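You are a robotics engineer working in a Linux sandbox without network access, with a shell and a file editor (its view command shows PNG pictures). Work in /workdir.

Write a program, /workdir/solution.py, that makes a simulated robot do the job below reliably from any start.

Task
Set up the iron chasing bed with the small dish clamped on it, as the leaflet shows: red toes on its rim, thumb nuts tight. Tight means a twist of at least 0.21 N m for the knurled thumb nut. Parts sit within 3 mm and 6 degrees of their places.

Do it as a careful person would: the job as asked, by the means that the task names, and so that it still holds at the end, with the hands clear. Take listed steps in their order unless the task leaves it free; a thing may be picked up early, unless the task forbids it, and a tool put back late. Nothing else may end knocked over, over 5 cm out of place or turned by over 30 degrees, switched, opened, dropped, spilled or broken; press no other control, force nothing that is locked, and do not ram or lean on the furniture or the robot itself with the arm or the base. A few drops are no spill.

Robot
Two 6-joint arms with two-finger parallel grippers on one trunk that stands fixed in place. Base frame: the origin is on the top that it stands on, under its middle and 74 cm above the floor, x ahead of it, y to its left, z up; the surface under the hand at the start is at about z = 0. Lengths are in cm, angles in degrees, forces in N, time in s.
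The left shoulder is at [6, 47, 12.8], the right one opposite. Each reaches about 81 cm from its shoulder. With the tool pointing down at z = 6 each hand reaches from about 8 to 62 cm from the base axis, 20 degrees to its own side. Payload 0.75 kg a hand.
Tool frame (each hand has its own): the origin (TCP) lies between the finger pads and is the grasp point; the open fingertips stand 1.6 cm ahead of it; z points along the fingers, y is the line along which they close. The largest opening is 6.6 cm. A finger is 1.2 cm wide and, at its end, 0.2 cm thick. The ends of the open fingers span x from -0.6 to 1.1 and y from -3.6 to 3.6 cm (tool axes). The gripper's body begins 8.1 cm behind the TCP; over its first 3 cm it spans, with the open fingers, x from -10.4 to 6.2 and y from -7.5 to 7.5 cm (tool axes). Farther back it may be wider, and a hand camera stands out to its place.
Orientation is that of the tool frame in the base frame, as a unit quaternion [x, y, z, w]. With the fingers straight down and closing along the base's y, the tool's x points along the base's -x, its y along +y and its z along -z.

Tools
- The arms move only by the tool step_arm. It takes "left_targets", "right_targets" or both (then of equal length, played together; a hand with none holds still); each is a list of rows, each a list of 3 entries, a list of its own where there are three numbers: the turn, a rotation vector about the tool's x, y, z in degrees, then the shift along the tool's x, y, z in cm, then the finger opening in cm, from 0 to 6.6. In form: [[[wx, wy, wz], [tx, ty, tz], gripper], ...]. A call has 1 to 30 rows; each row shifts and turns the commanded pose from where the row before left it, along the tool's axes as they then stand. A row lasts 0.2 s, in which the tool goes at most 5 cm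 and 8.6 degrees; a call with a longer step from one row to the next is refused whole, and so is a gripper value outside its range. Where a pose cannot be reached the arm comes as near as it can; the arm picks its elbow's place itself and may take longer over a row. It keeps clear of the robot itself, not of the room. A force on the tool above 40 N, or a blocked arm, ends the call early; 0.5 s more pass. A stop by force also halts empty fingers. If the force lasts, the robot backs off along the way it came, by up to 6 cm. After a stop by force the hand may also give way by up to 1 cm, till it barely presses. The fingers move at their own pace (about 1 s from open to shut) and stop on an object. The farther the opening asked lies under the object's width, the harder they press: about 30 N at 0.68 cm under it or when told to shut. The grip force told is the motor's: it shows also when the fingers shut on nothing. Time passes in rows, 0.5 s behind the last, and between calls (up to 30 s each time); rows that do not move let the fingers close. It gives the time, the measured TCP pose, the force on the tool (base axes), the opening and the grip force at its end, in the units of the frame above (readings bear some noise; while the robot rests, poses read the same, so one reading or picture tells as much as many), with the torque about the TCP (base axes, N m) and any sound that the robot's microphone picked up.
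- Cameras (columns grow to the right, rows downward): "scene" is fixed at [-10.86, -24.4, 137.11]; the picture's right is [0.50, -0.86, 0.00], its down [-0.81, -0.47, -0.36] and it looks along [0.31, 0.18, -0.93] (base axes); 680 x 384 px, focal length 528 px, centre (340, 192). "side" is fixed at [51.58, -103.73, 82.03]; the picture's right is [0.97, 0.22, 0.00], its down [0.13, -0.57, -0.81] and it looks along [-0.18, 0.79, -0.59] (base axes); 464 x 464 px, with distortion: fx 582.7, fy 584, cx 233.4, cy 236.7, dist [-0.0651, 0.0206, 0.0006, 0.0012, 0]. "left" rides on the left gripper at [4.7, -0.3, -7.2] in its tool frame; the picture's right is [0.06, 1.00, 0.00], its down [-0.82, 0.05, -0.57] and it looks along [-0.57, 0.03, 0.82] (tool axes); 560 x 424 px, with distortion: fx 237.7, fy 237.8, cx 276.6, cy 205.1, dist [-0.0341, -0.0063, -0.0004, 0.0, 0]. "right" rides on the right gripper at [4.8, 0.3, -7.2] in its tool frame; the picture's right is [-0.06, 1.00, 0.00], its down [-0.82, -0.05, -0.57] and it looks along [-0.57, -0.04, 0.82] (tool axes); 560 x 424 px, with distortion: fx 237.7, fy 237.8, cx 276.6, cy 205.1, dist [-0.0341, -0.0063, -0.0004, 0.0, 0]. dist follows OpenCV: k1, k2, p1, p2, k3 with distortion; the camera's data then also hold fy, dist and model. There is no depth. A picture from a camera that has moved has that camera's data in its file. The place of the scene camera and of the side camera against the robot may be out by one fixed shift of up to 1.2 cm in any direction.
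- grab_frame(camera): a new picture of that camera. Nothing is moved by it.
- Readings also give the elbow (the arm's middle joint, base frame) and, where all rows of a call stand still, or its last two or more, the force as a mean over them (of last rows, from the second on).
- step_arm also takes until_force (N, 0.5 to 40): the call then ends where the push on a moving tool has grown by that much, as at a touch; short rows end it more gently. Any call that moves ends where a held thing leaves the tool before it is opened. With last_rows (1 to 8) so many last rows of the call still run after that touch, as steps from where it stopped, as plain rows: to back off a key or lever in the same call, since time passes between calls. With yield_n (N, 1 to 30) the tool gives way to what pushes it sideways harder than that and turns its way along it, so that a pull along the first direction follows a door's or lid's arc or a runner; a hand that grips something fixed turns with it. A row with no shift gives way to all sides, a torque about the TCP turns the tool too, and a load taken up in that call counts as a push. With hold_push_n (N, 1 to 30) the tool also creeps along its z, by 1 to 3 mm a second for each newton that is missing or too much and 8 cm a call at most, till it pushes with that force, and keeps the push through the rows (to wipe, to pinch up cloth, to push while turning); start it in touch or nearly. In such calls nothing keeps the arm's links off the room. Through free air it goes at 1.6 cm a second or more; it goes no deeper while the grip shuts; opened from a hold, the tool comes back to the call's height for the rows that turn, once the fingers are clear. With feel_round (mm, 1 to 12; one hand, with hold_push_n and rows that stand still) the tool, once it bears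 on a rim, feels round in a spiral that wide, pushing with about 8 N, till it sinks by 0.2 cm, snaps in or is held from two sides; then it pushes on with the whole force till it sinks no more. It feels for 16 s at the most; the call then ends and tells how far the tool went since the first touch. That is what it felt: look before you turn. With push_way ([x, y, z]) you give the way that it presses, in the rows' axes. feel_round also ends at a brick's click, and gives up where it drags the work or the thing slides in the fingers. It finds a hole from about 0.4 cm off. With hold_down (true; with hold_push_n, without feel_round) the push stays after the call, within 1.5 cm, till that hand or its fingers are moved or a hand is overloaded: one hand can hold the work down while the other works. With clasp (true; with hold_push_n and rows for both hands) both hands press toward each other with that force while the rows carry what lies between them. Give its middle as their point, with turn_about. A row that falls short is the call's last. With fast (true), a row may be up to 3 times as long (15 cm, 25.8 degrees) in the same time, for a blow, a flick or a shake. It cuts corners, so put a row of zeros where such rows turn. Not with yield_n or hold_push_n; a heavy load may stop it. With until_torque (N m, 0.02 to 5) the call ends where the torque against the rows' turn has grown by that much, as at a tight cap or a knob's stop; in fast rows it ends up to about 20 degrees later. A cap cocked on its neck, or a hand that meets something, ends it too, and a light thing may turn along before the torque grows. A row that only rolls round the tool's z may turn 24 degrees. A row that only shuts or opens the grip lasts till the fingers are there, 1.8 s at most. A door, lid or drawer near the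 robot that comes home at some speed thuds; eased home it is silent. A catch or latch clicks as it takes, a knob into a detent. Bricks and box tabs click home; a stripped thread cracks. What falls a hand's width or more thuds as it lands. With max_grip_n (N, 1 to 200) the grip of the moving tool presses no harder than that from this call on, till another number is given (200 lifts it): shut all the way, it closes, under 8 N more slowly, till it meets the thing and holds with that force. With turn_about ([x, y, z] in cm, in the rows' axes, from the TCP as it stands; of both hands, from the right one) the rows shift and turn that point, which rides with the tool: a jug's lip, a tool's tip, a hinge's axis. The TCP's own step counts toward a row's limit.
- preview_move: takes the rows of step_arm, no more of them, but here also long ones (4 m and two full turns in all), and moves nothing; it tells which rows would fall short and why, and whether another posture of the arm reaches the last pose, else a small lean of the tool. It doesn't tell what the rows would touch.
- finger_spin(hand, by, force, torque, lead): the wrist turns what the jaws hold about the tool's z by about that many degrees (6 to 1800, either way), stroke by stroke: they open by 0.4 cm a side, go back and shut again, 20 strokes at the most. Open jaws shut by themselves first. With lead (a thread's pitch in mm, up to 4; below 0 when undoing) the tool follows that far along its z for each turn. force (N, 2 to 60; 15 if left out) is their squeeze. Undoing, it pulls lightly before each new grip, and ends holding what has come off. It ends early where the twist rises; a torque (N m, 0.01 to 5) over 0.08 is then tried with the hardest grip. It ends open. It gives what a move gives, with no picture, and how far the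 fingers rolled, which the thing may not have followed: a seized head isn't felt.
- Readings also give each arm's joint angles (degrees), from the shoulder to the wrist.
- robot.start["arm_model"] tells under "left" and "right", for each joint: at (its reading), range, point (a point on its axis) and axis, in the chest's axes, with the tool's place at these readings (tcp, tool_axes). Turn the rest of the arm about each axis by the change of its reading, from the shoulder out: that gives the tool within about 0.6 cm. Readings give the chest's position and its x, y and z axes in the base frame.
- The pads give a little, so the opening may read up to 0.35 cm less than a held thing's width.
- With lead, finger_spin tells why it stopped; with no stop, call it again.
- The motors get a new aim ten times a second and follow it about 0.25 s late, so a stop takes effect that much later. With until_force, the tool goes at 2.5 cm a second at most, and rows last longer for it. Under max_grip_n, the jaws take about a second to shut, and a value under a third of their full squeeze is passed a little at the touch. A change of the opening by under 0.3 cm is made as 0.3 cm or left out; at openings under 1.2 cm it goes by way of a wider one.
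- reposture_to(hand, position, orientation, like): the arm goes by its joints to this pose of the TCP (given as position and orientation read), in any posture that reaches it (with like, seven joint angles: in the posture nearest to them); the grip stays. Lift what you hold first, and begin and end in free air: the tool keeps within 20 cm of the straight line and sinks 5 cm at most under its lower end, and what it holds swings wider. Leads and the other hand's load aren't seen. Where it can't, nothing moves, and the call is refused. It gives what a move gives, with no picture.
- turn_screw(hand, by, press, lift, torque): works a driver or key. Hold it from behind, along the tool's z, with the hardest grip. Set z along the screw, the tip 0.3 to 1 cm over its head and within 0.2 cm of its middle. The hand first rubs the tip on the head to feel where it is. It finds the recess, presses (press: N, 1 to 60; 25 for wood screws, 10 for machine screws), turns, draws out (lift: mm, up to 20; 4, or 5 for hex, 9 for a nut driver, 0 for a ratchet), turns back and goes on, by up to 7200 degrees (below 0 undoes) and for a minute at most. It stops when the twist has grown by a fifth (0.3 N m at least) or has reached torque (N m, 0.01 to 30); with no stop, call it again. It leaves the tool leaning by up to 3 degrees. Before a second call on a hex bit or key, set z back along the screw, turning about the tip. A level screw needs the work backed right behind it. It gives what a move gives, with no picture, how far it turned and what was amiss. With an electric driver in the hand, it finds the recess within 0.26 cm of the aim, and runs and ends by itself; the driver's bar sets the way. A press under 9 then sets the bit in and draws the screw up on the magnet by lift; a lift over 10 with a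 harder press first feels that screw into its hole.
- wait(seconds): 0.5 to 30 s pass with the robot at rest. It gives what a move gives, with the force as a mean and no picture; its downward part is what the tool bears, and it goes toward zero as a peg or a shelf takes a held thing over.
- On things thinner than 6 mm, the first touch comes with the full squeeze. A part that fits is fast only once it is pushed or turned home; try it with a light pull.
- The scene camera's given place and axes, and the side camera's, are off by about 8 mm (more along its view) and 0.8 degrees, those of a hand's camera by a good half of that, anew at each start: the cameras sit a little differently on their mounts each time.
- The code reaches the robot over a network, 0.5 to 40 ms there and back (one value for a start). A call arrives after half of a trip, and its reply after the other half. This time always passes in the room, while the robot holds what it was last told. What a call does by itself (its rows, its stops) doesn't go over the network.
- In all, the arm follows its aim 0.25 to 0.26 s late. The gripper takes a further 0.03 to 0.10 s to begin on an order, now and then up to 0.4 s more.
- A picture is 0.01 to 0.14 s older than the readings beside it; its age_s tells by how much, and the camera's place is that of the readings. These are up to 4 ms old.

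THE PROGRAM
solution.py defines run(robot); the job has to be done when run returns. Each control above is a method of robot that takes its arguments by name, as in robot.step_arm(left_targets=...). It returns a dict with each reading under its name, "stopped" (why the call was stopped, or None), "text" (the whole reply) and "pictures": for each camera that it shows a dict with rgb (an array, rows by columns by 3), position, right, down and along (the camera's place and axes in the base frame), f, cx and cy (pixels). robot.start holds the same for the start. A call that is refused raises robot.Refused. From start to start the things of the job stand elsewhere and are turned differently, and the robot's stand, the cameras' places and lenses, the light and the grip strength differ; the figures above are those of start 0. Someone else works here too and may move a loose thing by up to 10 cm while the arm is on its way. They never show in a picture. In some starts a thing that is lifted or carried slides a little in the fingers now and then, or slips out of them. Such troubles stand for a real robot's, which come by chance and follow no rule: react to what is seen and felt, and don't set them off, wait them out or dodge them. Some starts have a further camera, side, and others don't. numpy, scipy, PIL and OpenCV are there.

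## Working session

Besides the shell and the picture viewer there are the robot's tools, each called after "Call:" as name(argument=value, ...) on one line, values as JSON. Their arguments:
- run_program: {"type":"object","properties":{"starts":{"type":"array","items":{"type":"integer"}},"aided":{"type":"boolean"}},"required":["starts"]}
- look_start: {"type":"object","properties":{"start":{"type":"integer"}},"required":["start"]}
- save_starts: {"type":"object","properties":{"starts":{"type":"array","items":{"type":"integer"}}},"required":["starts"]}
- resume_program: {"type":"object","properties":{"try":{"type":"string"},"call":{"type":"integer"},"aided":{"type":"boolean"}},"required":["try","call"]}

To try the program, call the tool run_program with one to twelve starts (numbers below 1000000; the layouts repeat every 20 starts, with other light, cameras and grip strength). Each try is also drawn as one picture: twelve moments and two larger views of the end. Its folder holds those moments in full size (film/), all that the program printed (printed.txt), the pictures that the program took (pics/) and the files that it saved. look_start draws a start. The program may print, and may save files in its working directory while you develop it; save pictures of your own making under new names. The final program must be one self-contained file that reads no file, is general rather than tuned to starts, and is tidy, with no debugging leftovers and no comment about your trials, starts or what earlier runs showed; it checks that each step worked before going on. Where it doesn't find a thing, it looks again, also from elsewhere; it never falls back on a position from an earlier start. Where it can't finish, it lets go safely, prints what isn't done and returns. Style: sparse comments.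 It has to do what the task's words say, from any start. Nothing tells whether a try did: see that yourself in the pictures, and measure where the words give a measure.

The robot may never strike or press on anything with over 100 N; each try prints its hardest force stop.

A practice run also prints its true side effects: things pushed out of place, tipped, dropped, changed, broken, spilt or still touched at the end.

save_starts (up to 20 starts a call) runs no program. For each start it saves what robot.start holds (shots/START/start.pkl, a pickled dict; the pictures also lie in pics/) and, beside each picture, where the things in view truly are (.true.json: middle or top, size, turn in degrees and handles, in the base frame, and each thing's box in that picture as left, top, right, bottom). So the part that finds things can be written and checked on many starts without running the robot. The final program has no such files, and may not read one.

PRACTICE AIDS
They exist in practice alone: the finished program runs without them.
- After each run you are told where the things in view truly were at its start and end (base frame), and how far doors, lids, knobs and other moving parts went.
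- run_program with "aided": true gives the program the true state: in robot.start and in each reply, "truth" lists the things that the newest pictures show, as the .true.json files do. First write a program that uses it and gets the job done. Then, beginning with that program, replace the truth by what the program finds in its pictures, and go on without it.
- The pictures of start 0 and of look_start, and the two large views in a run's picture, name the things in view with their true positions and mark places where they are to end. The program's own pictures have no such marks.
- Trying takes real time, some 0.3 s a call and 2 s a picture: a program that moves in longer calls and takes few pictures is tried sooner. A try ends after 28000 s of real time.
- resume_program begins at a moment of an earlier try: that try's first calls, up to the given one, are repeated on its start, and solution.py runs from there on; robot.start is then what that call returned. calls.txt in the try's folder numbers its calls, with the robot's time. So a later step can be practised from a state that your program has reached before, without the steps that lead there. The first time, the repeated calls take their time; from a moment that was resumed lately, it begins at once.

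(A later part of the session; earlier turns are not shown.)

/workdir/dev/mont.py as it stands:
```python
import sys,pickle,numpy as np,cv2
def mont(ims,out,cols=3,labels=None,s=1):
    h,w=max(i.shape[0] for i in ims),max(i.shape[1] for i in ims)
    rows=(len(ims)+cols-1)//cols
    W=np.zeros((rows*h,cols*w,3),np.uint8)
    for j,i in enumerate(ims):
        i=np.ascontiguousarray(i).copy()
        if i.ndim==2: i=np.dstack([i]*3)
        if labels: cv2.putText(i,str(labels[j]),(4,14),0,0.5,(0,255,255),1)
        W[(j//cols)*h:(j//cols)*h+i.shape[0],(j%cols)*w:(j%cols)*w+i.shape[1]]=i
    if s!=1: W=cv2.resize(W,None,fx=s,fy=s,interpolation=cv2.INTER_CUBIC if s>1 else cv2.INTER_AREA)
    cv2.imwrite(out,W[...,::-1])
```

```bash
cd /workdir; cat dev/src/f_parts.py dev/src/g_room.py dev/src/h_job.py
```

```text
# ---------------------------------------------------------------- parts

class Kind:
    """A kind of part. Its origin is its middle and z points up once it is assembled.

    It meets what it goes over at entry, and is let go at drop, above its seat.
    """

    def __init__(self, name, shape, holds, entry, drop=0.0, flips=False, keyed=False):
        self.name, self.shape, self.entry, self.drop, self.keyed = name, shape, entry, drop, keyed
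        self.turns = about(Z, [0.0] if keyed else np.arange(0, 360, 15.0))
        if flips:
            self.turns = pairs(self.turns, about(X, [0.0, 180.0]))
        # A grasp is the tool's pose on the part; holds give the frame between the pads, width and depths.
        pitches = np.r_[0, [s * p for p in (3, 6, 10, 15, *np.arange(22.5, 136, 7.5)) for s in (1, -1)]]
        self.grasps, self.widths, self.costs = map(np.array, zip(*[
            (hold @ DOWN @ about(Y, pitch) @ shift([-ahead, 0, -depth]), width, cost + 0.5 * i)
            for hold, width, ahead, depths, cost in holds for i, depth in enumerate(depths) for pitch in pitches]))


def both_ways(hold, *rest):
    return [(hold @ about(Z, turn), *rest) for turn in (0, 180)]


STUD_HOLE = 0.55
STAKE = Kind("stake", Lathe([(2.2, -0.8), (2.2, 0.4), (2.05, 0.8)], [(2.05, 0.8), (2.2, -0.8)]),
             [(shift(-0.1 * Z), 4.4, 0.25, (0.8, 1.15, 1.45), 0)], entry=1.2)
RING = Kind("ring", Lathe([(4.46, -0.8), (4.46, 0.8)], [(r, z) for r in (4.46, 2.27) for z in (-0.8, 0.8)], bore=2.27),
            both_ways(shift([0, 3.37, 0.45]), 2.2, 0.3, (1.2,), 0), entry=1.6, drop=0.9)
PILLAR = Kind("pillar", Lathe([(1.0, -1.8), (1.0, 1.8)], [(r, z, step) for r, step in ((0.98, ANY), (0.32, LIGHTER))
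                                                         for z in (-1.8, 1.8)], step=LIGHTER),
              [(shift(0.8 * Z), 2.0, 0.25, (0.5, 0.9, 1.25), 0), (shift(0 * Z), 2.0, 0.25, (0.9, 1.25), 1)],
              entry=STUD_HEIGHT, flips=True)
DISH = Kind("dish", Lathe([(6.4, -1.0), (7.33, 0.65), (7.33, 1.0)], [(7.35, 1.0), (6.83, 1.0), (6.44, -1.0)], bore=6.6),
            both_ways(shift([0, 6.8, 0.3]) @ about(X, -12), 0.6, 0.3, (0.8, 1.1), 0), entry=2.0)
FINGER = Kind("clamp finger", Slab(
    [(-2.85, -0.99), (1.68, -0.99), (2.85, -0.5), (2.85, 0.5), (1.68, 0.99), (-2.85, 0.99)], -0.45, 0.45,
    [circle(0.37, np.array([x, 0, z]), LIGHTER) for x in (STUD_HOLE, STUD_HOLE - 2.5) for z in (-0.45, 0.45)]
    + [line((1.68, -1, z), (1.68, 1, z), X, WARMER) for z in (-0.45, 0.45)]),
    both_ways(shift(-0.6 * X), 2.0, 0.3, (1.3, 1.5), 0) + both_ways(about(Z, 90), 5.7, 0.3, (1.3, 1.5), 4),
    entry=STUD_HEIGHT - 3.6, flips=True, keyed=True)
NUT = Kind("thumb nut", Lathe([(0.77, -0.85), (0.77, -0.39), (1.39, -0.16), (1.39, 0.75), (1.31, 0.85)],
                              [(1.31, 0.85), (1.39, -0.16), (0.77, -0.85), (0.77, -0.39), (0.33, 0.85, LIGHTER),
                               (0.33, -0.85, LIGHTER)]),
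           [(shift(0.33 * Z), 2.78, 0.05, (1.05, 1.3, 1.5), 0)], entry=STUD_HEIGHT - 4.5)
KINDS = {STAKE: 1, RING: 1, PILLAR: 3, DISH: 1, FINGER: 3, NUT: 3}
BOARD = Slab([(-15, -38), (15, -38), (15, 38), (-15, 38)], 0, BOARD_TOP)


class Part:
    def __init__(self, kind, pose):
        self.kind, self.shape, self.pose, self.placed = kind, kind.shape, pose, False


def upright(pose):
    """The pose of a round part, turned about its axis so that its y is level."""
    axis = pose[:3, 2]
    return shift(spot(pose)) @ about(Z, heading(axis)) @ about(Y, angle(axis, Z))


# ---------------------------------------------------------------- free space

def hand_spheres():
    """The hand as spheres (x, y, z, radius), and the way each moves as the fingers open."""
    rows = []
    for z, back, front, thick, r in ((1.58, -0.15, 0.85, 0.2, 0.05), (1.0, -0.4, 0.95, 0.45, 0.1), (0.2, -0.6, 1.1, 0.75, 0.2),
                                     (-1.0, -0.9, 1.1, 1.1, 0.4), (-2.5, -1.3, 1.2, 1.6, 0.7), (-4.5, -1.8, 1.2, 2.4, 1.1),
                                     (-6.5, -2.0, 1.5, 2.8, 1.5)):
        rows += [(x, s * y, z, r, s / 2) for x in (back, (back + front) / 2, front) for y in (r, thick) for s in (1, -1)]
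    rows += [(x, y, -9.5, 2.0, 0) for x in (-2.4, 0, 2.4) for y in (-6.2, -3, 0, 3, 6.2)]
    rows += [(5.2, y, -7.9, 1.7, 0) for y in (-0.8, 0.8)] + [(0, 0, z, 4.0, 0) for z in (-14, -19)]
    rows += [(x, y, z, 2.0, 0) for x, z in ((-6.5, -10.5), (-9.2, -10.0), (-9.8, -13)) for y in (-1.2, 1.2)]
    rows = np.array(rows)
    return rows[:, :3], rows[:, 3], np.outer(rows[:, 4], Y)


class Leaflet:
    """The room taken by the leaflet, which leans back from its foot along y."""
    radius = 99

    def gap(self, p):
        return np.maximum(np.maximum(0.45 * p[..., 2] - 0.89 * p[..., 0], abs(p[..., 1]) - 27), p[..., 2] - 27)


class Room:
    """What stands on the table, and how far a hand keeps from it. The floor is raised while parts are missing."""
    points, radii, spread = hand_spheres()
    post = Lathe([(6, 0), (6, 12), (4.5, 14), (4.5, 90)], [(6, 0)])
    foot = Lathe([(11, 0), (11, 2.5), (8, 2.6), (8, 17)], [(11, 0)])

    def __init__(self, arms):
        self.fixed = [(self.post, np.eye(4))] + [(self.foot, shift(a.shoulder * [1, 1, 0])) for a in arms]
        self.bed = self.board = self.leaflet = None
        self.parts, self.floor = [], TALLEST

    def solids(self, without=None):
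        solids = self.fixed + [(p.shape, p.pose) for p in self.parts if p is not without]
        if self.bed is not None:
            solids += [(Bed.disc, self.bed)] + [(pin, self.bed @ shift(foot)) for pin, foot in Bed().pins]
        return solids + [(s, pose) for s, pose in ((BOARD, self.board), (Leaflet(), self.leaflet)) if pose is not None]

    def gap(self, points, radii, without=None):
        gap = (points[..., 2] - radii).min(-1) - self.floor
        flat = points.reshape(-1, 3)
        for shape, pose in self.solids(without):
            near = length(flat[:, :2] - pose[:2, 3]) < shape.radius + 7
            if near.any():
                each = np.full(len(flat), 9.0)
                each[near] = shape.gap(apply(inv(pose), flat[near]))
                gap = np.minimum(gap, (each.reshape(points.shape[:-1]) - radii).min(-1))
        return gap

    def clearance(self, arm, q, tools, opening, without=None, carried=None):
        points = apply(tools, self.points + np.multiply.outer(opening, self.spread))
        gap = self.gap(points, self.radii, without)
        if carried is not None:
            gap = np.minimum(gap, self.gap(apply(tools @ carried, without.shape.hull), 0.4, without))
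        wrist = spot(tools) - arm.hand * tools[:, :3, 2]
        elbow = arm.shoulder + arm.upper * (about(Z, q[:, 0]) @ about(Y, q[:, 1]))[:, :3, 2]
        along = unit(elbow - wrist)[:, None]
        housing = points[:, -6:] - wrist[:, None]
        off_forearm = length(housing - np.maximum((housing * along).sum(-1, keepdims=True), 0) * along).min(1) - 4.8
        gap = np.minimum(gap, self.gap(wrist[:, None] + along * np.array([[6], [13], [20]]), 3.5, without))
        out = radial(q[:, 0])
        rear = arm.shoulder - out * (arm.upper * np.sin(np.radians(11.2 - q[:, 1])) + 3.5)[:, None]
        walls = np.minimum(np.minimum(59.5 - abs(rear[:, 1]) - 5 * abs(out[:, 0]), rear[:, 0] + 14),
                           59 - (abs(points[..., 1]) + self.radii).max(1))
        return np.minimum(gap, np.minimum(off_forearm, walls))

    def cost(self, arm, tools, opening, without=None, comfort=0.3, backs=(0,)):
        """How awkward each tool pose is, also when drawn back; infinite where it cannot be taken."""
        q, ok = arm.solve(tools)
        tilt = angle(tools[:, :3, 2], -Z)
        ok &= tilt < 58
        cost = np.where(ok, (tilt / 22) ** 2 + (np.maximum(26 - q[:, 2], 0) / 10) ** 2 + (np.maximum(35 - q[:, 4], 0) / 10) ** 2
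                        + (q[:, 3] / 70) ** 2 + (q[:, 5] / 150) ** 2, np.inf)
        opening = np.broadcast_to(opening, cost.shape)
        for back in backs:
            for rows in np.array_split(np.flatnonzero(cost < np.inf), len(cost) // 2000 + 1):
                drawn = tools[rows] @ shift(-back * Z)
                q, ok = arm.solve(drawn) if len(rows) else (None, rows > 0)
                gap = self.clearance(arm, q, drawn, opening[rows], without) if len(rows) else rows
                cost[rows] += np.where(ok & (gap > -0.15), 4 * np.maximum(1 - gap / comfort, 0) ** 2, np.inf)
        return cost

    def way(self, arm, goal):
        """Joint readings that take the hand to the goal, over the top of what lies between."""
        start, options = arm.tool(), []
        part, carried = arm.load or (None, None)
        end = arm.solve(goal)[0]

        def over(pose, height):
            offset = (spot(pose) - arm.shoulder) * [1, 1, 0]
            rise = max(height - pose[2, 3], 0)
            for outward in (0, 0.3, 0.7):
                top = shift(Z * rise + unit(offset) * np.sign(40 - length(offset)) * outward * rise) @ pose
                path, ok = arm.line(pose, top)
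                if ok.all() and self.clearance(arm, path[-1:], top[None], arm.grip, part)[0] > 0:
                    return path
            return arm.solve(pose)[0][None]

        near = length(spot(start) - spot(goal)) < 6
        lifts = [(over(start, height), over(goal, height)[::-1]) for height in (0, 9, 13.5, 17, 22)[not near:]]
        bulges = np.random.default_rng(0).normal(size=(60, 6)) * [12, 15, 20, 25, 15, 25]
        for bulge in bulges * np.minimum(np.arange(60) / 20, 1)[:, None]:
            for up, down in lifts:
                share = np.linspace(0, 1, int((abs(down[0] - up[-1]) + 2 * abs(bulge)).max() / 2.5) + 3)[1:, None]
                middle = np.clip(up[-1] + share * (down[0] - up[-1]) + np.sin(np.pi * share) * bulge, *arm.LIMITS)
                path = np.vstack([arm.q, up, middle, down, end])
                tools = arm.tool(path)
                gap = self.clearance(arm, path, tools, arm.grip, part, carried)
                from_ends = length(spot(tools)[:, None] - spot(tools[[0, -1]]))
                needed = np.minimum(1.6, (np.minimum(gap[[0, -1]], 0.5) - 0.15 + 0.15 * from_ends).min(1))
                options.append(((needed - gap).max(), len(options), path))
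                if options[-1][0] <= 0.01 * len(options):
                    return path
        short, _, path = min(options)
        if short > 1.3:
            raise Trouble(f"no free way for the {arm.side} arm")
        return path

    def viewpoints(self, arm, target, distances):
        """Tool poses whose camera has the target just above the fingertips, with their costs."""
        turns = grid(np.arange(-150, 151, 30), np.arange(-36, 37, 12), np.arange(-24, 25, 12))
        tools = about(Z, heading(target - arm.shoulder)) @ about(Y, turns[:, 1]) @ about(X, turns[:, 2]) @ about(Z, turns[:, 0]) @ DOWN
        tools = pairs(shift(target) @ tools, shift(-spot(arm.mount) - np.outer(distances, unit(np.array([-0.34, 0, 0.94])))))
        cost = self.cost(arm, tools, WIDE, comfort=2.5)
        return tools[cost < 12], cost[cost < 12]


# ---------------------------------------------------------------- the job

class Job:
    def __init__(self, robot):
        self.robot = robot
        self.left, self.right = self.arms = [Arm(robot, "left"), Arm(robot, "right")]
        self.room, self.views = Room(self.arms), []

    def travel(self, arm, goal):
        for other in self.arms:
            if other is not arm:
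                self.park(other)
        arm.follow(self.room.way(arm, goal), 2.5 if arm.load else 3.5)

    def park(self, arm):
        rest = shift(arm.shoulder * [1, 0.88, 0] + [31, 0, 24]) @ DOWN
        if length(spot(arm.tool()) - spot(rest)) > 8:
            arm.follow(self.room.way(arm, rest))

    def look_at(self, arm, target, distances, earlier=()):
        """A picture of the target from a direction that differs from the earlier views'."""
        tools, cost = self.room.viewpoints(arm, target, distances)
        if not len(tools):
            raise Trouble(f"the {arm.side} camera cannot get a view of {np.round(target)}")
        rays = spot(tools @ arm.mount) - target
        cost = 0.5 * cost + abs(arm.solve(tools)[0] - arm.q).max(1) / 60 + (angle(rays, Z) / 30) ** 2
        for view in earlier:
            cost += (np.maximum(42 - angle(rays, spot(view.pose) - target), 0) / 10) ** 2
        self.travel(arm, tools[cost.argmin()])
        return arm.look()

    def calibration_views(self, arm, count):
        """Pictures of the bed from the postures that tell most about the arm's errors."""
        tools, cost = self.room.viewpoints(arm, spot(self.room.bed), (19, 24, 31))
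        keep = (spot(tools)[:, 2] > 14) & (angle(spot(tools @ arm.mount) - spot(self.room.bed), Z) < 42)
        tools, cost = tools[keep], cost[keep]
        q = arm.solve(tools)[0]
        moved = inv(tools)[:, None] @ arm.tool(q[:, None], arm.errors + np.diag(arm.SPREAD) * 0.01)
        slopes = np.concatenate([spot(moved) / 0.05, turn_of(moved) / 0.12], -1) / 0.01
        gains, known, chosen = slopes @ np.swapaxes(slopes, 1, 2), np.eye(len(arm.SPREAD)), []
        for _ in range(count):
            chosen.append(np.argmax(np.linalg.slogdet(known + gains)[1] - 0.12 * cost))
            known = known + gains[chosen[-1]]
            cost[chosen[-1]] += 99
        views = []
        while chosen:
            nearest = min(chosen, key=lambda i: abs(q[i] - arm.q).max())
            chosen.remove(nearest)
            self.travel(arm, tools[nearest])
            views.append(arm.look())
        return views

    def get_bearings(self):
        room, views = self.room, []
        for target in ([32, 8, 2], [28, -4, 2], [30, 22, 2], [44, 8, 2]):
            views.append(self.look_at(self.left, np.array(target, float), [33]))
            middle, contrast = find_bed(views[-1])
            if contrast > 0.18:
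                break
        else:
            raise Trouble("the bed was not found")
        room.bed = shift(middle)
        room.leaflet = shift((middle + 13 * X) * [1, 1, 0])
        for arm, count in ((self.left, 10), (self.right, 8)):
            views = self.calibration_views(arm, count)
            self.views += views
            fit_mount(arm, views[:6])
            for view in views:
                view.update()
            room.bed, share = calibrate(arm, views, room.bed, arm is self.right)
            room.leaflet = shift(spot(room.bed) * [1, 1, 0] + [16, -4, 0])
            self.note("calibrated", arm, share)

    def arm_near(self, point):
        return self.left if point[1] > 0 else self.right

    def survey(self, points, views):
        """Adds pictures until every point has been seen well twice."""
        need = np.maximum(1.7 - sum(view.cover(points) for view in views), 0) * np.ones(len(points))
        near = np.exp(-(length(points[:, None] - points) / 6) ** 2)
        for arm in sorted(self.arms, key=lambda a: -a.tool()[0, 3] * 0):
            mine = np.array([self.arm_near(p) is arm for p in points])
            while (urgency := near @ need * mine * (need > 0.5)).max() > 3:
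                target = urgency.argmax()
                tools, cost = self.room.viewpoints(arm, points[target], (22, 28))
                tools, cost = tools[cost.argsort()[:300]], np.sort(cost)[:300]
                cameras = tools @ arm.mount
                for view in views:
                    cost += np.maximum(12 - length(spot(cameras) - spot(view.pose)), 0)
                gain = np.minimum(arm.view.cover(points, cameras), need).sum(1) / (1 + cost / 15)
                if len(tools):
                    self.travel(arm, tools[gain.argmax()])
                    views.append(arm.look())
                    need = np.maximum(need - views[-1].cover(points), 0)
                need[near[target] > 0.7] -= 0.6
                need = np.maximum(need, 0)

    def table(self):
        """The spots within reach where a part could lie."""
        points = grid(np.arange(5, 60, 2.0), np.arange(-48, 53, 2.0), [1.5])
        reach = np.min([length((points - arm.shoulder)[:, :2]) for arm in self.arms], 0)
        hidden = [shape.gap(apply(inv(pose), points)) < 1 for shape, pose in self.room.fixed + [(Leaflet(), self.room.leaflet)]]
        return points[(reach > 13) & (reach < 64) & ~np.any(hidden, 0)]

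    def note(self, *what):
        pass

    # ---- planning

    def free_places(self, arm, part):
        """Level spots, clear of everything, where this arm can leave the part for the left one."""
        room, r = self.room, part.shape.radius
        spots = grid(np.arange(9, 46, 1.5), np.arange(-14, 36, 1.5), [0.0])
        edge = BOARD.gap(apply(inv(room.board), spots)[:, None] * [1, 1, 0] + [0, 0, 0.5])[:, 0]
        inner = abs(apply(inv(room.board), spots)[:, :2]) + r + 1 < [15, 38]
        spots[:, 2] = BOARD_TOP * inner.all(1)
        gap = np.min([s.gap(apply(inv(pose), spots + Z * z)) for s, pose in room.solids(part) if s is not BOARD
                      for z in (0.5, 1.5)] + [np.full(len(spots), 99)], 0)
        gap = np.min([length(spots[:, :2] - p.pose[:2, 3]) - p.shape.radius for p in room.parts if p is not part]
                     + [length(spots[:, :2] - pose[:2, 3]) - s.radius for s, pose in room.fixed + [(Bed.disc, room.bed)]]
                     + [Leaflet().gap(apply(inv(room.leaflet), spots))], 0) - r
        reach = [length(spots[:, :2] - a.shoulder[:2]) for a in (self.left, arm)]
        cost = ((np.maximum(6 - gap, 0) / 2) ** 2 + (np.maximum(abs(reach[0] - 40) - 12, 0) / 3) ** 2
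                + (np.maximum(reach[1] - 52, 0) / 5) ** 2 + length(spots - spot(part.pose)) / 30)
        cost[(gap < 1.2) | ~(inner.all(1) | (edge > r + 2))] = np.inf
        places = []
        while len(places) < 4 and cost.min() < np.inf:
            places.append((spots[cost.argmin()], cost.min()))
            cost[length(spots - places[-1][0]) < 4] = np.inf
        return places

    def plan(self, arm, part, goal):
        """The cheapest way for this arm to take the part to its goal, or else a stage nearer to it."""
        room, kind = self.room, part.kind
        pose = part.pose if kind.keyed else upright(part.pose)
        picks = pairs(pose @ kind.turns, kind.grasps)
        widths = np.tile(kind.widths, len(kind.turns))
        openings = [np.minimum(widths + margin, WIDE) for margin in (1.6, 0.7)]
        askew = (abs(picks[:, 2, 1] - np.tile(kind.grasps[:, 2, 1], len(kind.turns))) / 0.25) ** 2
        cost = np.array([room.cost(arm, picks, opening, part, backs=(0, 3.5)) + askew + 2 * i
                         for i, opening in enumerate(openings)]).reshape(-1, len(kind.grasps))
        best, pick_cost = cost.argmin(0), cost.min(0) + kind.costs

        def towards(goals, usable, extra, final):
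            rows = np.flatnonzero(usable & (pick_cost < np.inf))
            if not len(rows):
                return np.inf, None
            drops = pairs(goals, kind.grasps[rows])
            total = room.cost(arm, drops, np.tile(np.minimum(kind.widths[rows] + 0.7, WIDE), len(goals)), part, backs=(0, 3))
            if final:
                total[~arm.solve(shift(Z * (kind.entry - kind.drop + 1.2)) @ drops)[1]] = np.inf
            total = total.reshape(len(goals), -1) + pick_cost[rows] + extra
            i, j = np.unravel_index(total.argmin(), total.shape)
            k = best[rows[j]] * len(kind.grasps) + rows[j]
            return total[i, j], Move(arm, part, inv(part.pose) @ picks[k % len(picks)], kind.widths[rows[j]],
                                     np.ravel(openings)[k], kind.grasps[rows[j]], goals[i], final)

        pitch = angle(kind.grasps[:, :3, 2], -Z)
        yaws = about(Z, np.arange(0, 360, 15.0))
        options = [towards(shift(kind.drop * Z) @ goal @ (np.eye(4)[None] if kind.keyed else yaws),
                           pitch < (11 if kind is NUT else 31), 0, True)]
        if options[0][0] > 6:
            for place, extra in self.free_places(arm, part):
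                options.append(towards(shift(place - Z * kind.shape.bottom) @ yaws, pitch < 53, 8 + extra, False))
                if pose[2, 2] < -0.5 and not kind.keyed:
                    on_edge = shift(place + Z * kind.shape.radius) @ yaws @ about(Y, 90)
                    options.append(towards(pairs(on_edge, about(Z, [0, 180])), pitch > 120, 16 + extra, False))
        return min(options, key=lambda option: option[0])

    # ---- handling

    def pick(self, move):
        arm, part = move.arm, move.part
        arm.grip = move.opening
        self.travel(arm, part.pose @ move.pick @ shift(-3.5 * Z))
        self.check_place(arm, part)
        grasp = part.pose @ move.pick
        arm.slide(grasp @ shift(-0.8 * Z), 1.2)
        arm.settle(grasp @ shift(-0.8 * Z), 0.12, 0.3, 3)
        arm.slide(grasp, 0.6)
        arm.settle(grasp, 0.12, 0.12, 2)
        before = inv(arm.tool()) @ grasp
        arm.set_grip(0)
        self.note("gripped", arm, move)
        if not -0.45 < arm.opening - move.width < 0.5:
            self.let_go(arm, move.opening)
            raise Trouble(f"the {part.kind.name} was not gripped")
        arm.load = part, shift(spot(before) * [1, 0, 1]) @ inv(move.grasp)
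        move.held = arm.opening
        arm.slide(shift(2.5 * Z) @ arm.tool(), 0.8)

    def let_go(self, arm, opening):
        arm.set_grip(opening)
        arm.load = None
        for back in (4, 2.5, 1.5):
            if arm.solve(arm.tool() @ shift(-back * Z))[1]:
                return arm.slide(arm.tool() @ shift(-back * Z), 1.2, free=False)

    def check_hold(self, move):
        if move.arm.opening < move.held - 0.3:
            move.arm.load = None
            raise Trouble(f"the {move.part.kind.name} slipped from the fingers")

    def set_down(self, move):
        arm, part = move.arm, move.part
        self.travel(arm, shift(2.0 * Z) @ move.goal @ inv(arm.load[1]))
        self.check_hold(move)
        self.look_in_hand(move)
        tool = move.goal @ inv(arm.load[1])
        arm.slide(shift(0.5 * Z) @ tool, 0.8)
        arm.slide(shift(-0.3 * Z) @ tool, 0.3, free=False)
        part.pose = arm.tool() @ arm.load[1]
        self.let_go(arm, min(move.width + 1.0, WIDE))


class Move:
    """pick and grasp are the tool's pose on the part as it lies and as it is to lie at the goal."""

    def __init__(self, arm, part, pick, width, opening, grasp, goal, final):
        self.arm, self.part, self.pick, self.width, self.opening = arm, part, pick, width, float(opening)
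        self.grasp, self.goal, self.final, self.held = grasp, goal, final, width


def seats(bed):
    """The steps of the leaflet in order: each kind of part and its pose on the bed."""
    studs = bed @ about(Z, [0, 120, 240]) @ shift(STUD_RADIUS * X)
    return ([(STAKE, bed @ shift(0.8 * Z)), (RING, bed @ shift(0.8 * Z))] + [(PILLAR, s @ shift(1.8 * Z)) for s in studs]
            + [(DISH, bed @ shift(2.6 * Z))] + [(FINGER, s @ about(Z, 180) @ shift([-STUD_HOLE, 0, 4.05])) for s in studs]
            + [(NUT, s @ shift(5.35 * Z)) for s in studs])
```

```bash
cd /workdir; cat dev/hook.py dev/run3.py dev/run4.py
```

```text
# ================================================================ dev hook
import pickle,time,os,sys,traceback
np.set_printoptions(precision=2,suppress=True,linewidth=190)
NAMES={'stake':STAKE,'ring':RING,'pillar':PILLAR,'dish':DISH,'finger':FINGER,'nut':NUT}
class Spy:
    def __init__(s,r): s.r=r; s.start=r.start; s.Refused=r.Refused; s.n=0; s.pics=[]; s.truth=r.start.get('truth'); s.tag=''; s.arms={}; s.meta={}
    def __getattr__(s,name):
        def call(**kw):
            s.n+=1; out=getattr(s.r,name)(**kw)
            if name=='grab_frame':
                c=kw['camera']; a=s.arms.get(c)
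                if out.get('truth'): s.truth=out['truth']
                p=dict(out['pictures'][c]); p['rgb']=cv2.imencode('.png',p['rgb'])[1]
                s.pics.append(dict(n=s.n,tag=s.tag,cam=c,pic=p,truth=out.get('truth'),reply={k:v for k,v in a.reply.items() if k not in('truth','pictures','arm_model')} if a else None,
                    load=(a.load[0].kind.name,a.load[1]) if a and a.load else None,meta=dict(s.meta)))
            elif 'text' in out:
                extra=[l for l in out['text'].split('\n') if l and not l.startswith(('left_','right_','clock','chest','left joints','right joints'))]
                if extra or out['stopped']: print('   #',s.n,name,out['stopped'],extra)
            return out
        return call
def state(job):
    r=job.room
    return dict(arms=[{k:v for k,v in a.__dict__.items() if k not in('robot','load','view')} for a in job.arms],bed=r.bed,board=r.board,leaflet=r.leaflet,
        parts=[(p.kind.name,p.pose,p.placed) for p in r.parts],n=job.robot.n,tb=getattr(job,'tb',None))
def restore(job,st):
    for a,d in zip(job.arms,st['arms']): a.__dict__.update(d)
    r=job.room; r.floor=0; r.bed,r.board,r.leaflet=st['bed'],st['board'],st['leaflet']; job.tb=st['tb']; job.robot.n=st['n']
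    r.parts=[]
    for n,pose,placed in st['parts']:
        p=Part([k for k in KINDS if k.name==n][0],pose); p.placed=placed; r.parts.append(p)
def refit(sh,vs,T,reaches,sig=[.5]*3+[8]*3,others=None):
    cams=inv(np.array([v.pose for v in vs]))
    x,s,am,cov=fit(sh,vs,lambda x:cams@(T@nudge(x))[:,None],np.zeros(6),sig,reaches,others); return T@nudge(x),s,am
class Aided(Job):
    def __init__(s,robot):
        Job.__init__(s,robot); robot.arms={a.side:a for a in s.arms}; s.states={}
    def mark(s,name):
        s.states[name]=pickle.loads(pickle.dumps(state(s))); print(f'== {name} call {s.robot.n} cpu {time.process_time():.0f}')
    def save(s):
        pickle.dump(dict(pics=s.robot.pics,states=s.states,start={k:v for k,v in s.robot.start.items()}),open('log.pkl','wb'))
    def note(s,what,*a):
        if what=='calibrated': print(what,a[0].side,round(a[1],2),a[0].errors,spot(s.room.bed),turn_of(s.room.bed)[2].round(2))
        elif what=='gripped':
            arm,m=a; e=inv(m.part.pose@m.pick)@arm.tool(); print(f'  gripped {m.part.kind.name} op {arm.opening} F {arm.reply[arm.side+"_finger_force"]} err {spot(e)} {turn_of(e)}')
        else: print('  ',what,*a)
    def world(s,t):
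        "truth item -> pose in my frame (tilt direction unknown)"
        c,yaw=s.tb; d=(turn_of(s.room.bed)[2]-(yaw+90)+60)%120-60
        return shift(spot(s.room.bed)*[1,1,0])@about(Z,d)@shift(np.array(t['centre'])-c*[1,1,0])@about(Z,t['yaw'])
    def truths(s,kind): return [t for t in s.robot.truth if NAMES.get(t['name'].split()[-1]) is kind]
    def oracle(s):
        s.robot.grab_frame(camera='scene'); T=s.robot.truth=s.robot.truth+[t for t in s.robot.start['truth'] if not any(t['name']==u['name'] and length(np.subtract(t['centre'],u['centre']))<.5 for u in s.robot.truth) and ('board' in t['name'] or 'leaf' in t['name'])]
        b=[t for t in T if 'bed' in t['name']][0]; s.tb=(np.array(b['centre']),b['yaw'])
        s.room.board=s.world(([t for t in T if 'board' in t['name']]+[dict(centre=b['centre'][:2]+[.5],yaw=-90)])[0])@about(Z,90)@shift(-.5*Z)
        s.room.parts=[p for p in s.room.parts if p.placed]; s.room.floor=0
        for k in KINDS:
            for t in s.truths(k):
                P=s.world(t)@about(X,t['tilt'])
                if not any(p.kind is k and length(spot(p.pose)-spot(P))<1 for p in s.room.parts): s.room.parts.append(Part(k,P))
    def nearest(s,part):
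        return min(s.truths(part.kind),key=lambda t:length(spot(s.world(t))-spot(part.pose)))
    def inspect(s,arm,part):
        s.robot.tag='inspect '+part.kind.name; vs=[]
        for i in range(2):
            vs.append(s.look_at(arm,spot(part.pose),[15+part.shape.radius*(1.5 if part.shape.radius>4 else 0)],vs))
        t=s.nearest(part); P=s.world(t)
        if length(spot(P)-spot(part.pose))>2.5: part.pose=P; print('  moved'); return s.inspect(arm,part)
        H=[shift(spot(P))@about(radial(a),t['tilt'])@shift(-spot(P))@P@about(Z,f) for a in(range(0,360,15) if 2<t['tilt']<178 else[0]) for f in((0,180) if part.kind is FINGER else(0,))]
        if t['tilt']>=178: H=[P@about(X,180)]
        part.pose,sc,am=max([refit(part.shape,vs,T,(8,6,4,2,2),[.25]*3+[5]*3) for T in H],key=lambda r:r[1]); part.views=vs
        print(f'  seen {part.kind.name} by {arm.side} at {spot(part.pose)} d {spot(part.pose)-spot(P)} tilt {angle(part.pose[:3,2],Z):.1f}/{t["tilt"]} sc {sc:.2f}')
    def check_place(s,arm,part):
        s.robot.tag='pregrasp '+part.kind.name; v=arm.look()
        T,sc,am=refit(part.shape,[v],part.pose,(5,3,2,2),[.15,.15,.15,1,1,1])
        t=s.nearest(part); print(f'  pregrasp d {spot(T)-spot(part.pose)} sc {sc:.2f} am {am:.0f} truth d {spot(T)-spot(s.world(t))}')
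        if length(spot(s.world(t))-spot(part.pose))>1: part.pose=s.world(t); raise Trouble('moved')
        part.pose=T
    def look_in_hand(s,move):
        arm,part=move.arm,move.part; s.robot.tag='held '+part.kind.name; v=arm.look(); H=arm.load[1]; G=shift(spot(H))
        x,sc,am,cov=fit(part.shape,[v],lambda x:(inv(arm.mount)@G@nudge(x)@inv(G)@H)[:,None],np.zeros(6),[.15,.1,.1,2,4,2],(6,4,2,2))
        H2=G@nudge(x)@inv(G)@H; part.pose=arm.tool()@H2; t=s.nearest(part)
        print(f'  in hand d {x} sc {sc:.2f} am {am:.0f} op {arm.opening} truth d {spot(part.pose)-spot(s.world(t))} tilt {angle(part.pose[:3,2],Z):.1f}/{t["tilt"]}')
        arm.load=part,H2
        return v
    def arm_for(s,part): return s.left if length(spot(part.pose)-s.left.shoulder)<59 or part.pose[1,3]>0 else s.right
    def fetch(s,kind,goal):
        part=min([p for p in s.room.parts if p.kind is kind and not p.placed],key=lambda p:length(spot(p.pose)-spot(goal)))
        for _ in range(5):
            try:
                arm=s.arm_for(part); arm.grip=WIDE; s.inspect(arm,part); t=time.process_time(); c,m=s.plan(arm,part,goal)
                if c==np.inf: raise RuntimeError('no plan')
                P=part.pose@m.pick; D=m.goal@m.grasp
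                print(f'  plan {arm.side} cost {c:.1f} final {m.final} open {m.opening} tilt {angle(P[:3,2],-Z):.0f}->{angle(D[:3,2],-Z):.0f} to {spot(m.goal)} q {arm.solve(P)[0].round()} {arm.solve(D)[0].round()} {time.process_time()-t:.1f}s')
                s.pick(m)
                if m.final: return m
                s.set_down(m)
            except Trouble as e: print('  TROUBLE',e)
        raise RuntimeError('fetch')
def guarded(f):
    def run(robot):
        job=Aided(Spy(robot))
        try: f(job)
        except Exception: traceback.print_exc(file=sys.stdout)
        job.save()
    return run
def resumed(folder,name):
    def deco(f):
        def run(robot):
            L=pickle.load(open(f'/workdir/runs/{folder}/log.pkl','rb')); spy=Spy(robot); spy.start=L['start']; job=Aided(spy); restore(job,L['states'][name])
            try: f(job)
            except Exception: traceback.print_exc(file=sys.stdout)
            job.save()
        return run
    return deco

def local(s,v,m):
    x,sh,am,cov=fit(Bed(),[v],lambda x:(inv(v.pose)@s.room.bed@nudge(x))[:,None],np.zeros(6),[.1]*3+[.2]*3,(4,3,2,2),[(p.shape,p.pose) for p in s.room.parts if p.placed or p is m.part])
    d=spot(s.room.bed@nudge(x)@inv(s.room.bed)@m.goal)-spot(m.goal); print(f'  bed sh {sh:.2f} am {am:.0f} d',d); return shift(d)@m.goal
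def seat(s,m,goal):
    arm=m.arm; kind=m.part.kind; E=kind.entry-kind.drop
    s.travel(arm,shift((E+1.2)*Z)@m.goal@inv(arm.load[1])); s.check_hold(m); v=s.look_in_hand(m)
    tool=local(s,v,m)@inv(arm.load[1])
    def err(): return spot(arm.tool())-spot(tool)
    arm.slide(shift((E+.35)*Z)@tool,.6); arm.settle(shift((E+.35)*Z)@tool,.06,.15); print('  above',err())
    if kind is NUT:
        arm.slide(shift((E-.4)*Z)@tool,.25,free=False); print('  on stud',err(),arm.reply[arm.side+'_force']); s.mark('nut on')
        for i in range(6):
            r=s.robot.finger_spin(hand=arm.side,by=720,force=15,torque=0.3,lead=1.0); arm.read(r); arm.forget_aim(); arm.grip=arm.opening
            print('  spin',err(),turn_of(inv(tool)@arm.tool()),arm.opening,{k:v for k,v in r.items() if not k.startswith(('left','right','chest','truth','text','pictures'))})
            s.robot.tag='spun'; arm.look(); t=s.nearest(m.part); print('  truth',spot(s.world(t))-spot(goal),t['tilt'],t['yaw'])
            if 'twist' in r['text'] or r['stopped']: break
    else:
        arm.slide(shift(max(E-.8,-.3)*Z)@tool,.25,free=False); print('  in',err())
        if E>1: arm.slide(shift(.3*Z)@tool,.5,free=False); print('  near',err())
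        arm.slide(shift((-.3 if not kind.drop else 0)*Z)@tool,.3,free=False); print('  down',err(),arm.reply[arm.side+'_force'])
    m.part.pose=goal; m.part.placed=True; s.let_go(arm,min(m.width+1,WIDE)); s.robot.tag='placed'; arm.look(); t=s.nearest(m.part); print('  placed',spot(s.world(t))-spot(goal),t['tilt'],t['yaw'])
@guarded
def run(s):
    s.get_bearings(); s.mark('calibrated'); s.park(s.right); s.park(s.left); s.oracle(); s.mark('oracle')
    for i,(kind,goal) in enumerate(seats(s.room.bed)):
        m=s.fetch(kind,goal); seat(s,m,goal); s.mark(f'{i} {kind.name}')
    s.park(m.arm)

def local(s,v,m):
    x,sh,am,cov=fit(Bed(),[v],lambda x:(inv(v.pose)@s.room.bed@nudge(x))[:,None],np.zeros(6),[.1]*3+[.2]*3,(4,3,2,2),[(p.shape,p.pose) for p in s.room.parts if p.placed or p is m.part])
    d=spot(s.room.bed@nudge(x)@inv(s.room.bed)@m.goal)-spot(m.goal); print(f'  bed sh {sh:.2f} am {am:.0f} d',d); return shift(d)@m.goal

def roll(s,arm,by,step=24,rest=0,**opt):
    n=int(np.ceil(abs(by)/step)); rows=[[[0,0,by/n],[0,0,0],arm.grip]]*n+[[[0,0,0],[0,0,0],arm.grip]]*rest
    r=s.robot.step_arm(**{arm.side+'_targets':rows},**opt); arm.read(r); arm.aim=arm.aim@about(Z,by)
    if r['stopped']: arm.forget_aim()
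    return r
@resumed('008_start1','8 clamp finger')
def run(s):
    s.robot.grab_frame(camera='scene')
    kind,goal=seats(s.room.bed)[9]; m=s.fetch(kind,goal); arm=m.arm; E=kind.entry
    s.travel(arm,shift((E+1.2)*Z)@m.goal@inv(arm.load[1])); s.check_hold(m); v=s.look_in_hand(m)
    g=local(s,v,m); tool=g@inv(arm.load[1])
    def err(): return spot(arm.tool())-spot(tool)
    def show(w): print(f'  {w} err {err()} q6 {arm.q[5]:.1f} lag {turn_of(inv(arm.reading)@arm.aim)[2]:.2f} op {arm.opening} F {arm.reply[arm.side+"_force"]} M {arm.reply[arm.side+"_moment"]}')
    def truth():
        s.robot.tag='spun'; arm.look(); m.part.pose=goal; t=s.nearest(m.part); print('  truth',spot(s.world(t))-spot(goal),t['tilt'],t['yaw'],t['foot_top_z'])
    arm.slide(shift((E+.35)*Z)@tool,.6); arm.settle(shift((E+.35)*Z)@tool,.06,.15); show('above')
    for h in(.9,.6,.3,0): arm.slide(shift(h*Z)@tool,.25,free=False); show(h)
    truth(); s.mark('nut on')
    roll(s,arm,120,12,3); show('first'); truth()
    arm.set_grip(3.8); arm.load=None; 
    q=arm.q.copy(); T=shift(spot(g))@about(Z,heading(arm.tool()[:3,1])-90)@DOWN@shift([0,0,-1.45]); tool=T
    arm.slide(T,.5); arm.settle(T,.06,.12); show('regrip'); s.mark('regrip')
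    for i in range(12):
        roll(s,arm,-140-arm.q[5]); show('back'); arm.set_grip(0); show('shut')
        for j in range(4):
            r=roll(s,arm,70,12,3,until_torque=.2); show('turn')
            if r['stopped']: break
        truth()
        if r['stopped']: break
        arm.set_grip(3.8)
    s.mark('stall')
    for j in range(8): roll(s,arm,1,12,3); show('more')
    truth(); arm.set_grip(3.8); show('open'); truth()
```

```bash
cd /workdir; cat dev/run5.py dev/dbg.py dev/simdry.py dev/recal.py; ls shots | head -30; ls runs/010_start102 | head; ls /tmp/*.py 2>/dev/null
```

```text
@guarded
def run(s):
    s.get_bearings(); s.mark('calibrated'); s.robot.tag='survey'; n=len(s.views); s.survey(s.table(),s.views); print('survey views',len(s.views)-n); s.mark('surveyed')
    s.park(s.right); s.park(s.left); s.oracle(); s.mark('oracle')
    parts=sorted(s.room.parts,key=lambda p:(s.arm_for(p) is s.left,p.pose[1,3]))
    for part in parts:
        s.robot.tag='inspect '+part.kind.name; s.robot.meta=dict(at=spot(part.pose).copy()); vs=[]
        try:
            for i in range(2): vs.append(s.look_at(s.arm_for(part),spot(part.pose),[15+part.shape.radius*(1.5 if part.shape.radius>4 else 0)],vs))
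        except Trouble as e: print('TROUBLE',e)
    s.mark('end')
import sys; sys.path.insert(0,'/workdir/dev')
import pickle,time,types
from core import *
from mont import mont
np.set_printoptions(precision=2,suppress=True,linewidth=190)
def fake(start):
    r=types.SimpleNamespace(); r.start=start; return r
def overlay(v,items,s=3,box=None,pad=25):
    im=cv2.resize(np.clip(v.image,0,255).astype(np.uint8),None,fx=s,fy=s,interpolation=cv2.INTER_CUBIC); allp=[]
    for shape,T in items:
        e,uv,n,sp=v.outline(shape,T); ok=v.shows(uv)|isinstance(shape,Jaws); allp.append(uv[ok])
        for (a,b),k in zip(uv,ok):
            if k: cv2.circle(im,(int(round((a+.5)*s-.5)),int(round((b+.5)*s-.5))),1 if s>2 else 0,(0,255,0),-1)
    if box:
        p=np.vstack(allp); c=(p.min(0)+p.max(0))/2 if len(p) else v.c
        im=cv2.getRectSubPix(im,(box,box),tuple(float(round(a)) for a in c*s))
    return im
def load(folder,state='calibrated'):
    L=pickle.load(open(folder+'/log.pkl','rb')); st=L['states'][state]; r=fake(L['start']); arms={}
    for d in st['arms']:
        a=Arm(r,d['side']); a.__dict__.update(d); arms[a.side]=a
    def view(i):
        p=L['pics'][i]; pic=dict(p['pic']); pic['rgb']=cv2.imdecode(pic['rgb'],1); v=View(arms[p['cam']],pic,p['reply'][p['cam']+'_opening']); v.log=p; return v
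    return L,st,arms,view
def world(st,t):
    c,yaw=st['tb']; d=(turn_of(st['bed'])[2]-(yaw+90)+60)%120-60
    return shift(spot(st['bed'])*[1,1,0])@about(Z,d)@shift(np.array(t['centre'])-c*[1,1,0])@about(Z,t['yaw'])
NAMES={'stake':STAKE,'ring':RING,'pillar':PILLAR,'dish':DISH,'finger':FINGER,'nut':NUT}
LOGS=['010_start%d'%n for n in(102,103,105,107,109,110,112,113,116,117)]
def truths(L,upto):
    T={}
    for p in [dict(truth=L['start']['truth'])]+L['pics'][:upto]:
        for t in p['truth'] or []: T[t['name'],tuple(np.round(np.array(t['centre'])/2))]=t
    return list(T.values())
"dry run: perfect robot, black pictures, for catching bugs in planning"
import sys,types,pickle,json,glob,numpy as np
sys.path.insert(0,'/workdir'); import solution as S
from solution import *
class Dry:
    class Refused(Exception): pass
    def __init__(s,n):
        s.start=pickle.load(open(f'/workdir/shots/{n}/start.pkl','rb')); T={}
        for f in glob.glob(f'/workdir/shots/{n}/pics/*.true.json'):
            j=json.load(open(f))
            for t in (j if isinstance(j,list) else j.get('things',j)): T[t['name'],tuple(t['centre'])]=t
        s.truth=s.start['truth']=list(T.values()); s.arms={h:Arm(s,h) for h in('left','right')}; s.op=dict(left=6.6,right=6.6); s.rows=0
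    def reply(s):
        r=dict(stopped=None,text='',truth=s.truth)
        for h,a in s.arms.items(): r.update({h+'_position':spot(a.aim),h+'_orientation':Rotation.from_matrix(a.aim[:3,:3]).as_quat(),h+'_opening':s.op[h],h+'_force':[0,0,0],h+'_finger_force':0})
        return r
    def step_arm(s,**kw):
        for h,a in s.arms.items():
            for w,t,g in kw.get(h+'_targets',[]):
                assert length(np.array(t))<=5 and length(np.array(w))<=8.6; a.aim=a.aim@frame(w,t); s.op[h]=g if g>0 else getattr(s,'width',2.); s.rows+=1
        return s.reply()
    def grab_frame(s,camera):
        p=dict(s.start['pictures'][camera])
        if camera in s.arms:
            a=s.arms[camera]; C=a.aim@a.told_mount; p.update(position=spot(C),right=C[:3,0],down=C[:3,1],along=C[:3,2],rgb=p['rgb']*0)
        return dict(pictures={camera:p},truth=s.truth)
def setup(n):
    d=Dry(n); s=Aided(Spy(d))
    for a in s.arms: a.band[:]=0; a.doubt[:]=0
    b=[t for t in d.truth if 'bed' in t['name']][0]; s.room.bed=shift([*b['centre'][:2],2.6])@about(Z,(b['yaw']+90+60)%120-60)
    s.room.leaflet=shift(spot(s.room.bed)*[1,1,0]+[16,-4,0]); return d,s
if __name__=='__main__':
    d,s=setup(int(sys.argv[1])); t=time.time()
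    s.look_at(s.left,np.array([32,8,2.]),[33])
    for a in s.arms:
        for v in s.calibration_views(a,10): print(v.q.round(),spot(a.tool(v.q)))
    print(time.time()-t,d.rows,s.robot.n)
    s.oracle()
    for kind,goal in seats(s.room.bed):
        d.width=kind.widths[0]; part=min([p for p in s.room.parts if p.kind is kind and not p.placed],key=lambda p:length(spot(p.pose)-spot(goal)))
        for _ in range(4):
            arm=s.arm_for(part); t=time.time(); c,m=s.plan(arm,part,goal)
            if c==np.inf: print('NO PLAN',kind.name,spot(part.pose)); break
            P=part.pose@m.pick; D=m.goal@m.grasp
            print(f'{kind.name} {spot(part.pose)} {arm.side} cost {c:.1f} final {m.final} open {m.opening} tilt {angle(P[:3,2],-Z):.0f}->{angle(D[:3,2],-Z):.0f} to {spot(m.goal)} q {arm.solve(P)[0].round()} {arm.solve(D)[0].round()} {time.time()-t:.1f}s')
            part.pose=m.goal
            if m.final: break
        part.placed=True; part.pose=goal
import sys; sys.path.insert(0,'/workdir/dev')
from dbg import *
for f in sys.argv[1:]:
  L,st,arms,view=load('/workdir/runs/'+f); t=time.time()
  ncal=max(i for i,p in enumerate(L['pics']) if p['n']<=st['n'])+1; first=ncal-18
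  for a in arms.values(): a.errors=a.errors*0; a.mount=a.told_mount
  m,c=find_bed(view(first-1),np.array([33,5,0.]),22); bed=shift(m); out=[f,m[:2],round(float(c),2)]
  for side in('left','right'):
    a=arms[side]; vs=[view(i) for i in range(first,ncal) if L['pics'][i]['cam']==side]
    sm=fit_mount(a,vs); [v.update() for v in vs]; cs=[find_bed(v,spot(bed),11)[1] for v in vs]; bed,sh=calibrate(a,vs,bed,side=='right'); out+=[side,round(float(sm),2),round(float(sh),2),round(float(min(cs)),2),a.errors[11:],a.grey]
  bed=square_up(arms['left'],arms['right'],bed); tb=[t for t in L['pics'][0]['truth'] if 'bed' in t['name']][0]
  print(*out,'bed d',(spot(bed)-tb['centre'])[:2],round(float((turn_of(bed)[2]-tb['yaw']-90+60)%120-60),1),arms['right'].errors[6:9],round(time.time()-t))
  st=dict(st,bed=bed,arms=[{k:v for k,v in a.__dict__.items() if k not in('robot','load','view')} for a in arms.values()],tb=(np.array(tb['centre']),tb['yaw']))
  L['states']['recal']=st; pickle.dump(L,open('/workdir/runs/'+f+'/log.pkl','wb'))
0
1
10
11
12
13
14
15
16
17
18
19
2
3
4
5
6
7
8
9
calls.txt
film
film.png
log.pkl
pics
printed.txt
solution.py
/tmp/a.py
/tmp/bedfit.py
/tmp/c116.py
/tmp/c2.py
/tmp/c3.py
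/tmp/c4.py
/tmp/dims.py
/tmp/dry5.py
/tmp/k.py
/tmp/run1.py
/tmp/run2.py
/tmp/s1.py
/tmp/t1.py
/tmp/t2.py
/tmp/t3.py
/tmp/t4.py
/tmp/t5.py
/tmp/t6.py
/tmp/t7.py
/tmp/t8.py
/tmp/waydbg.py
```

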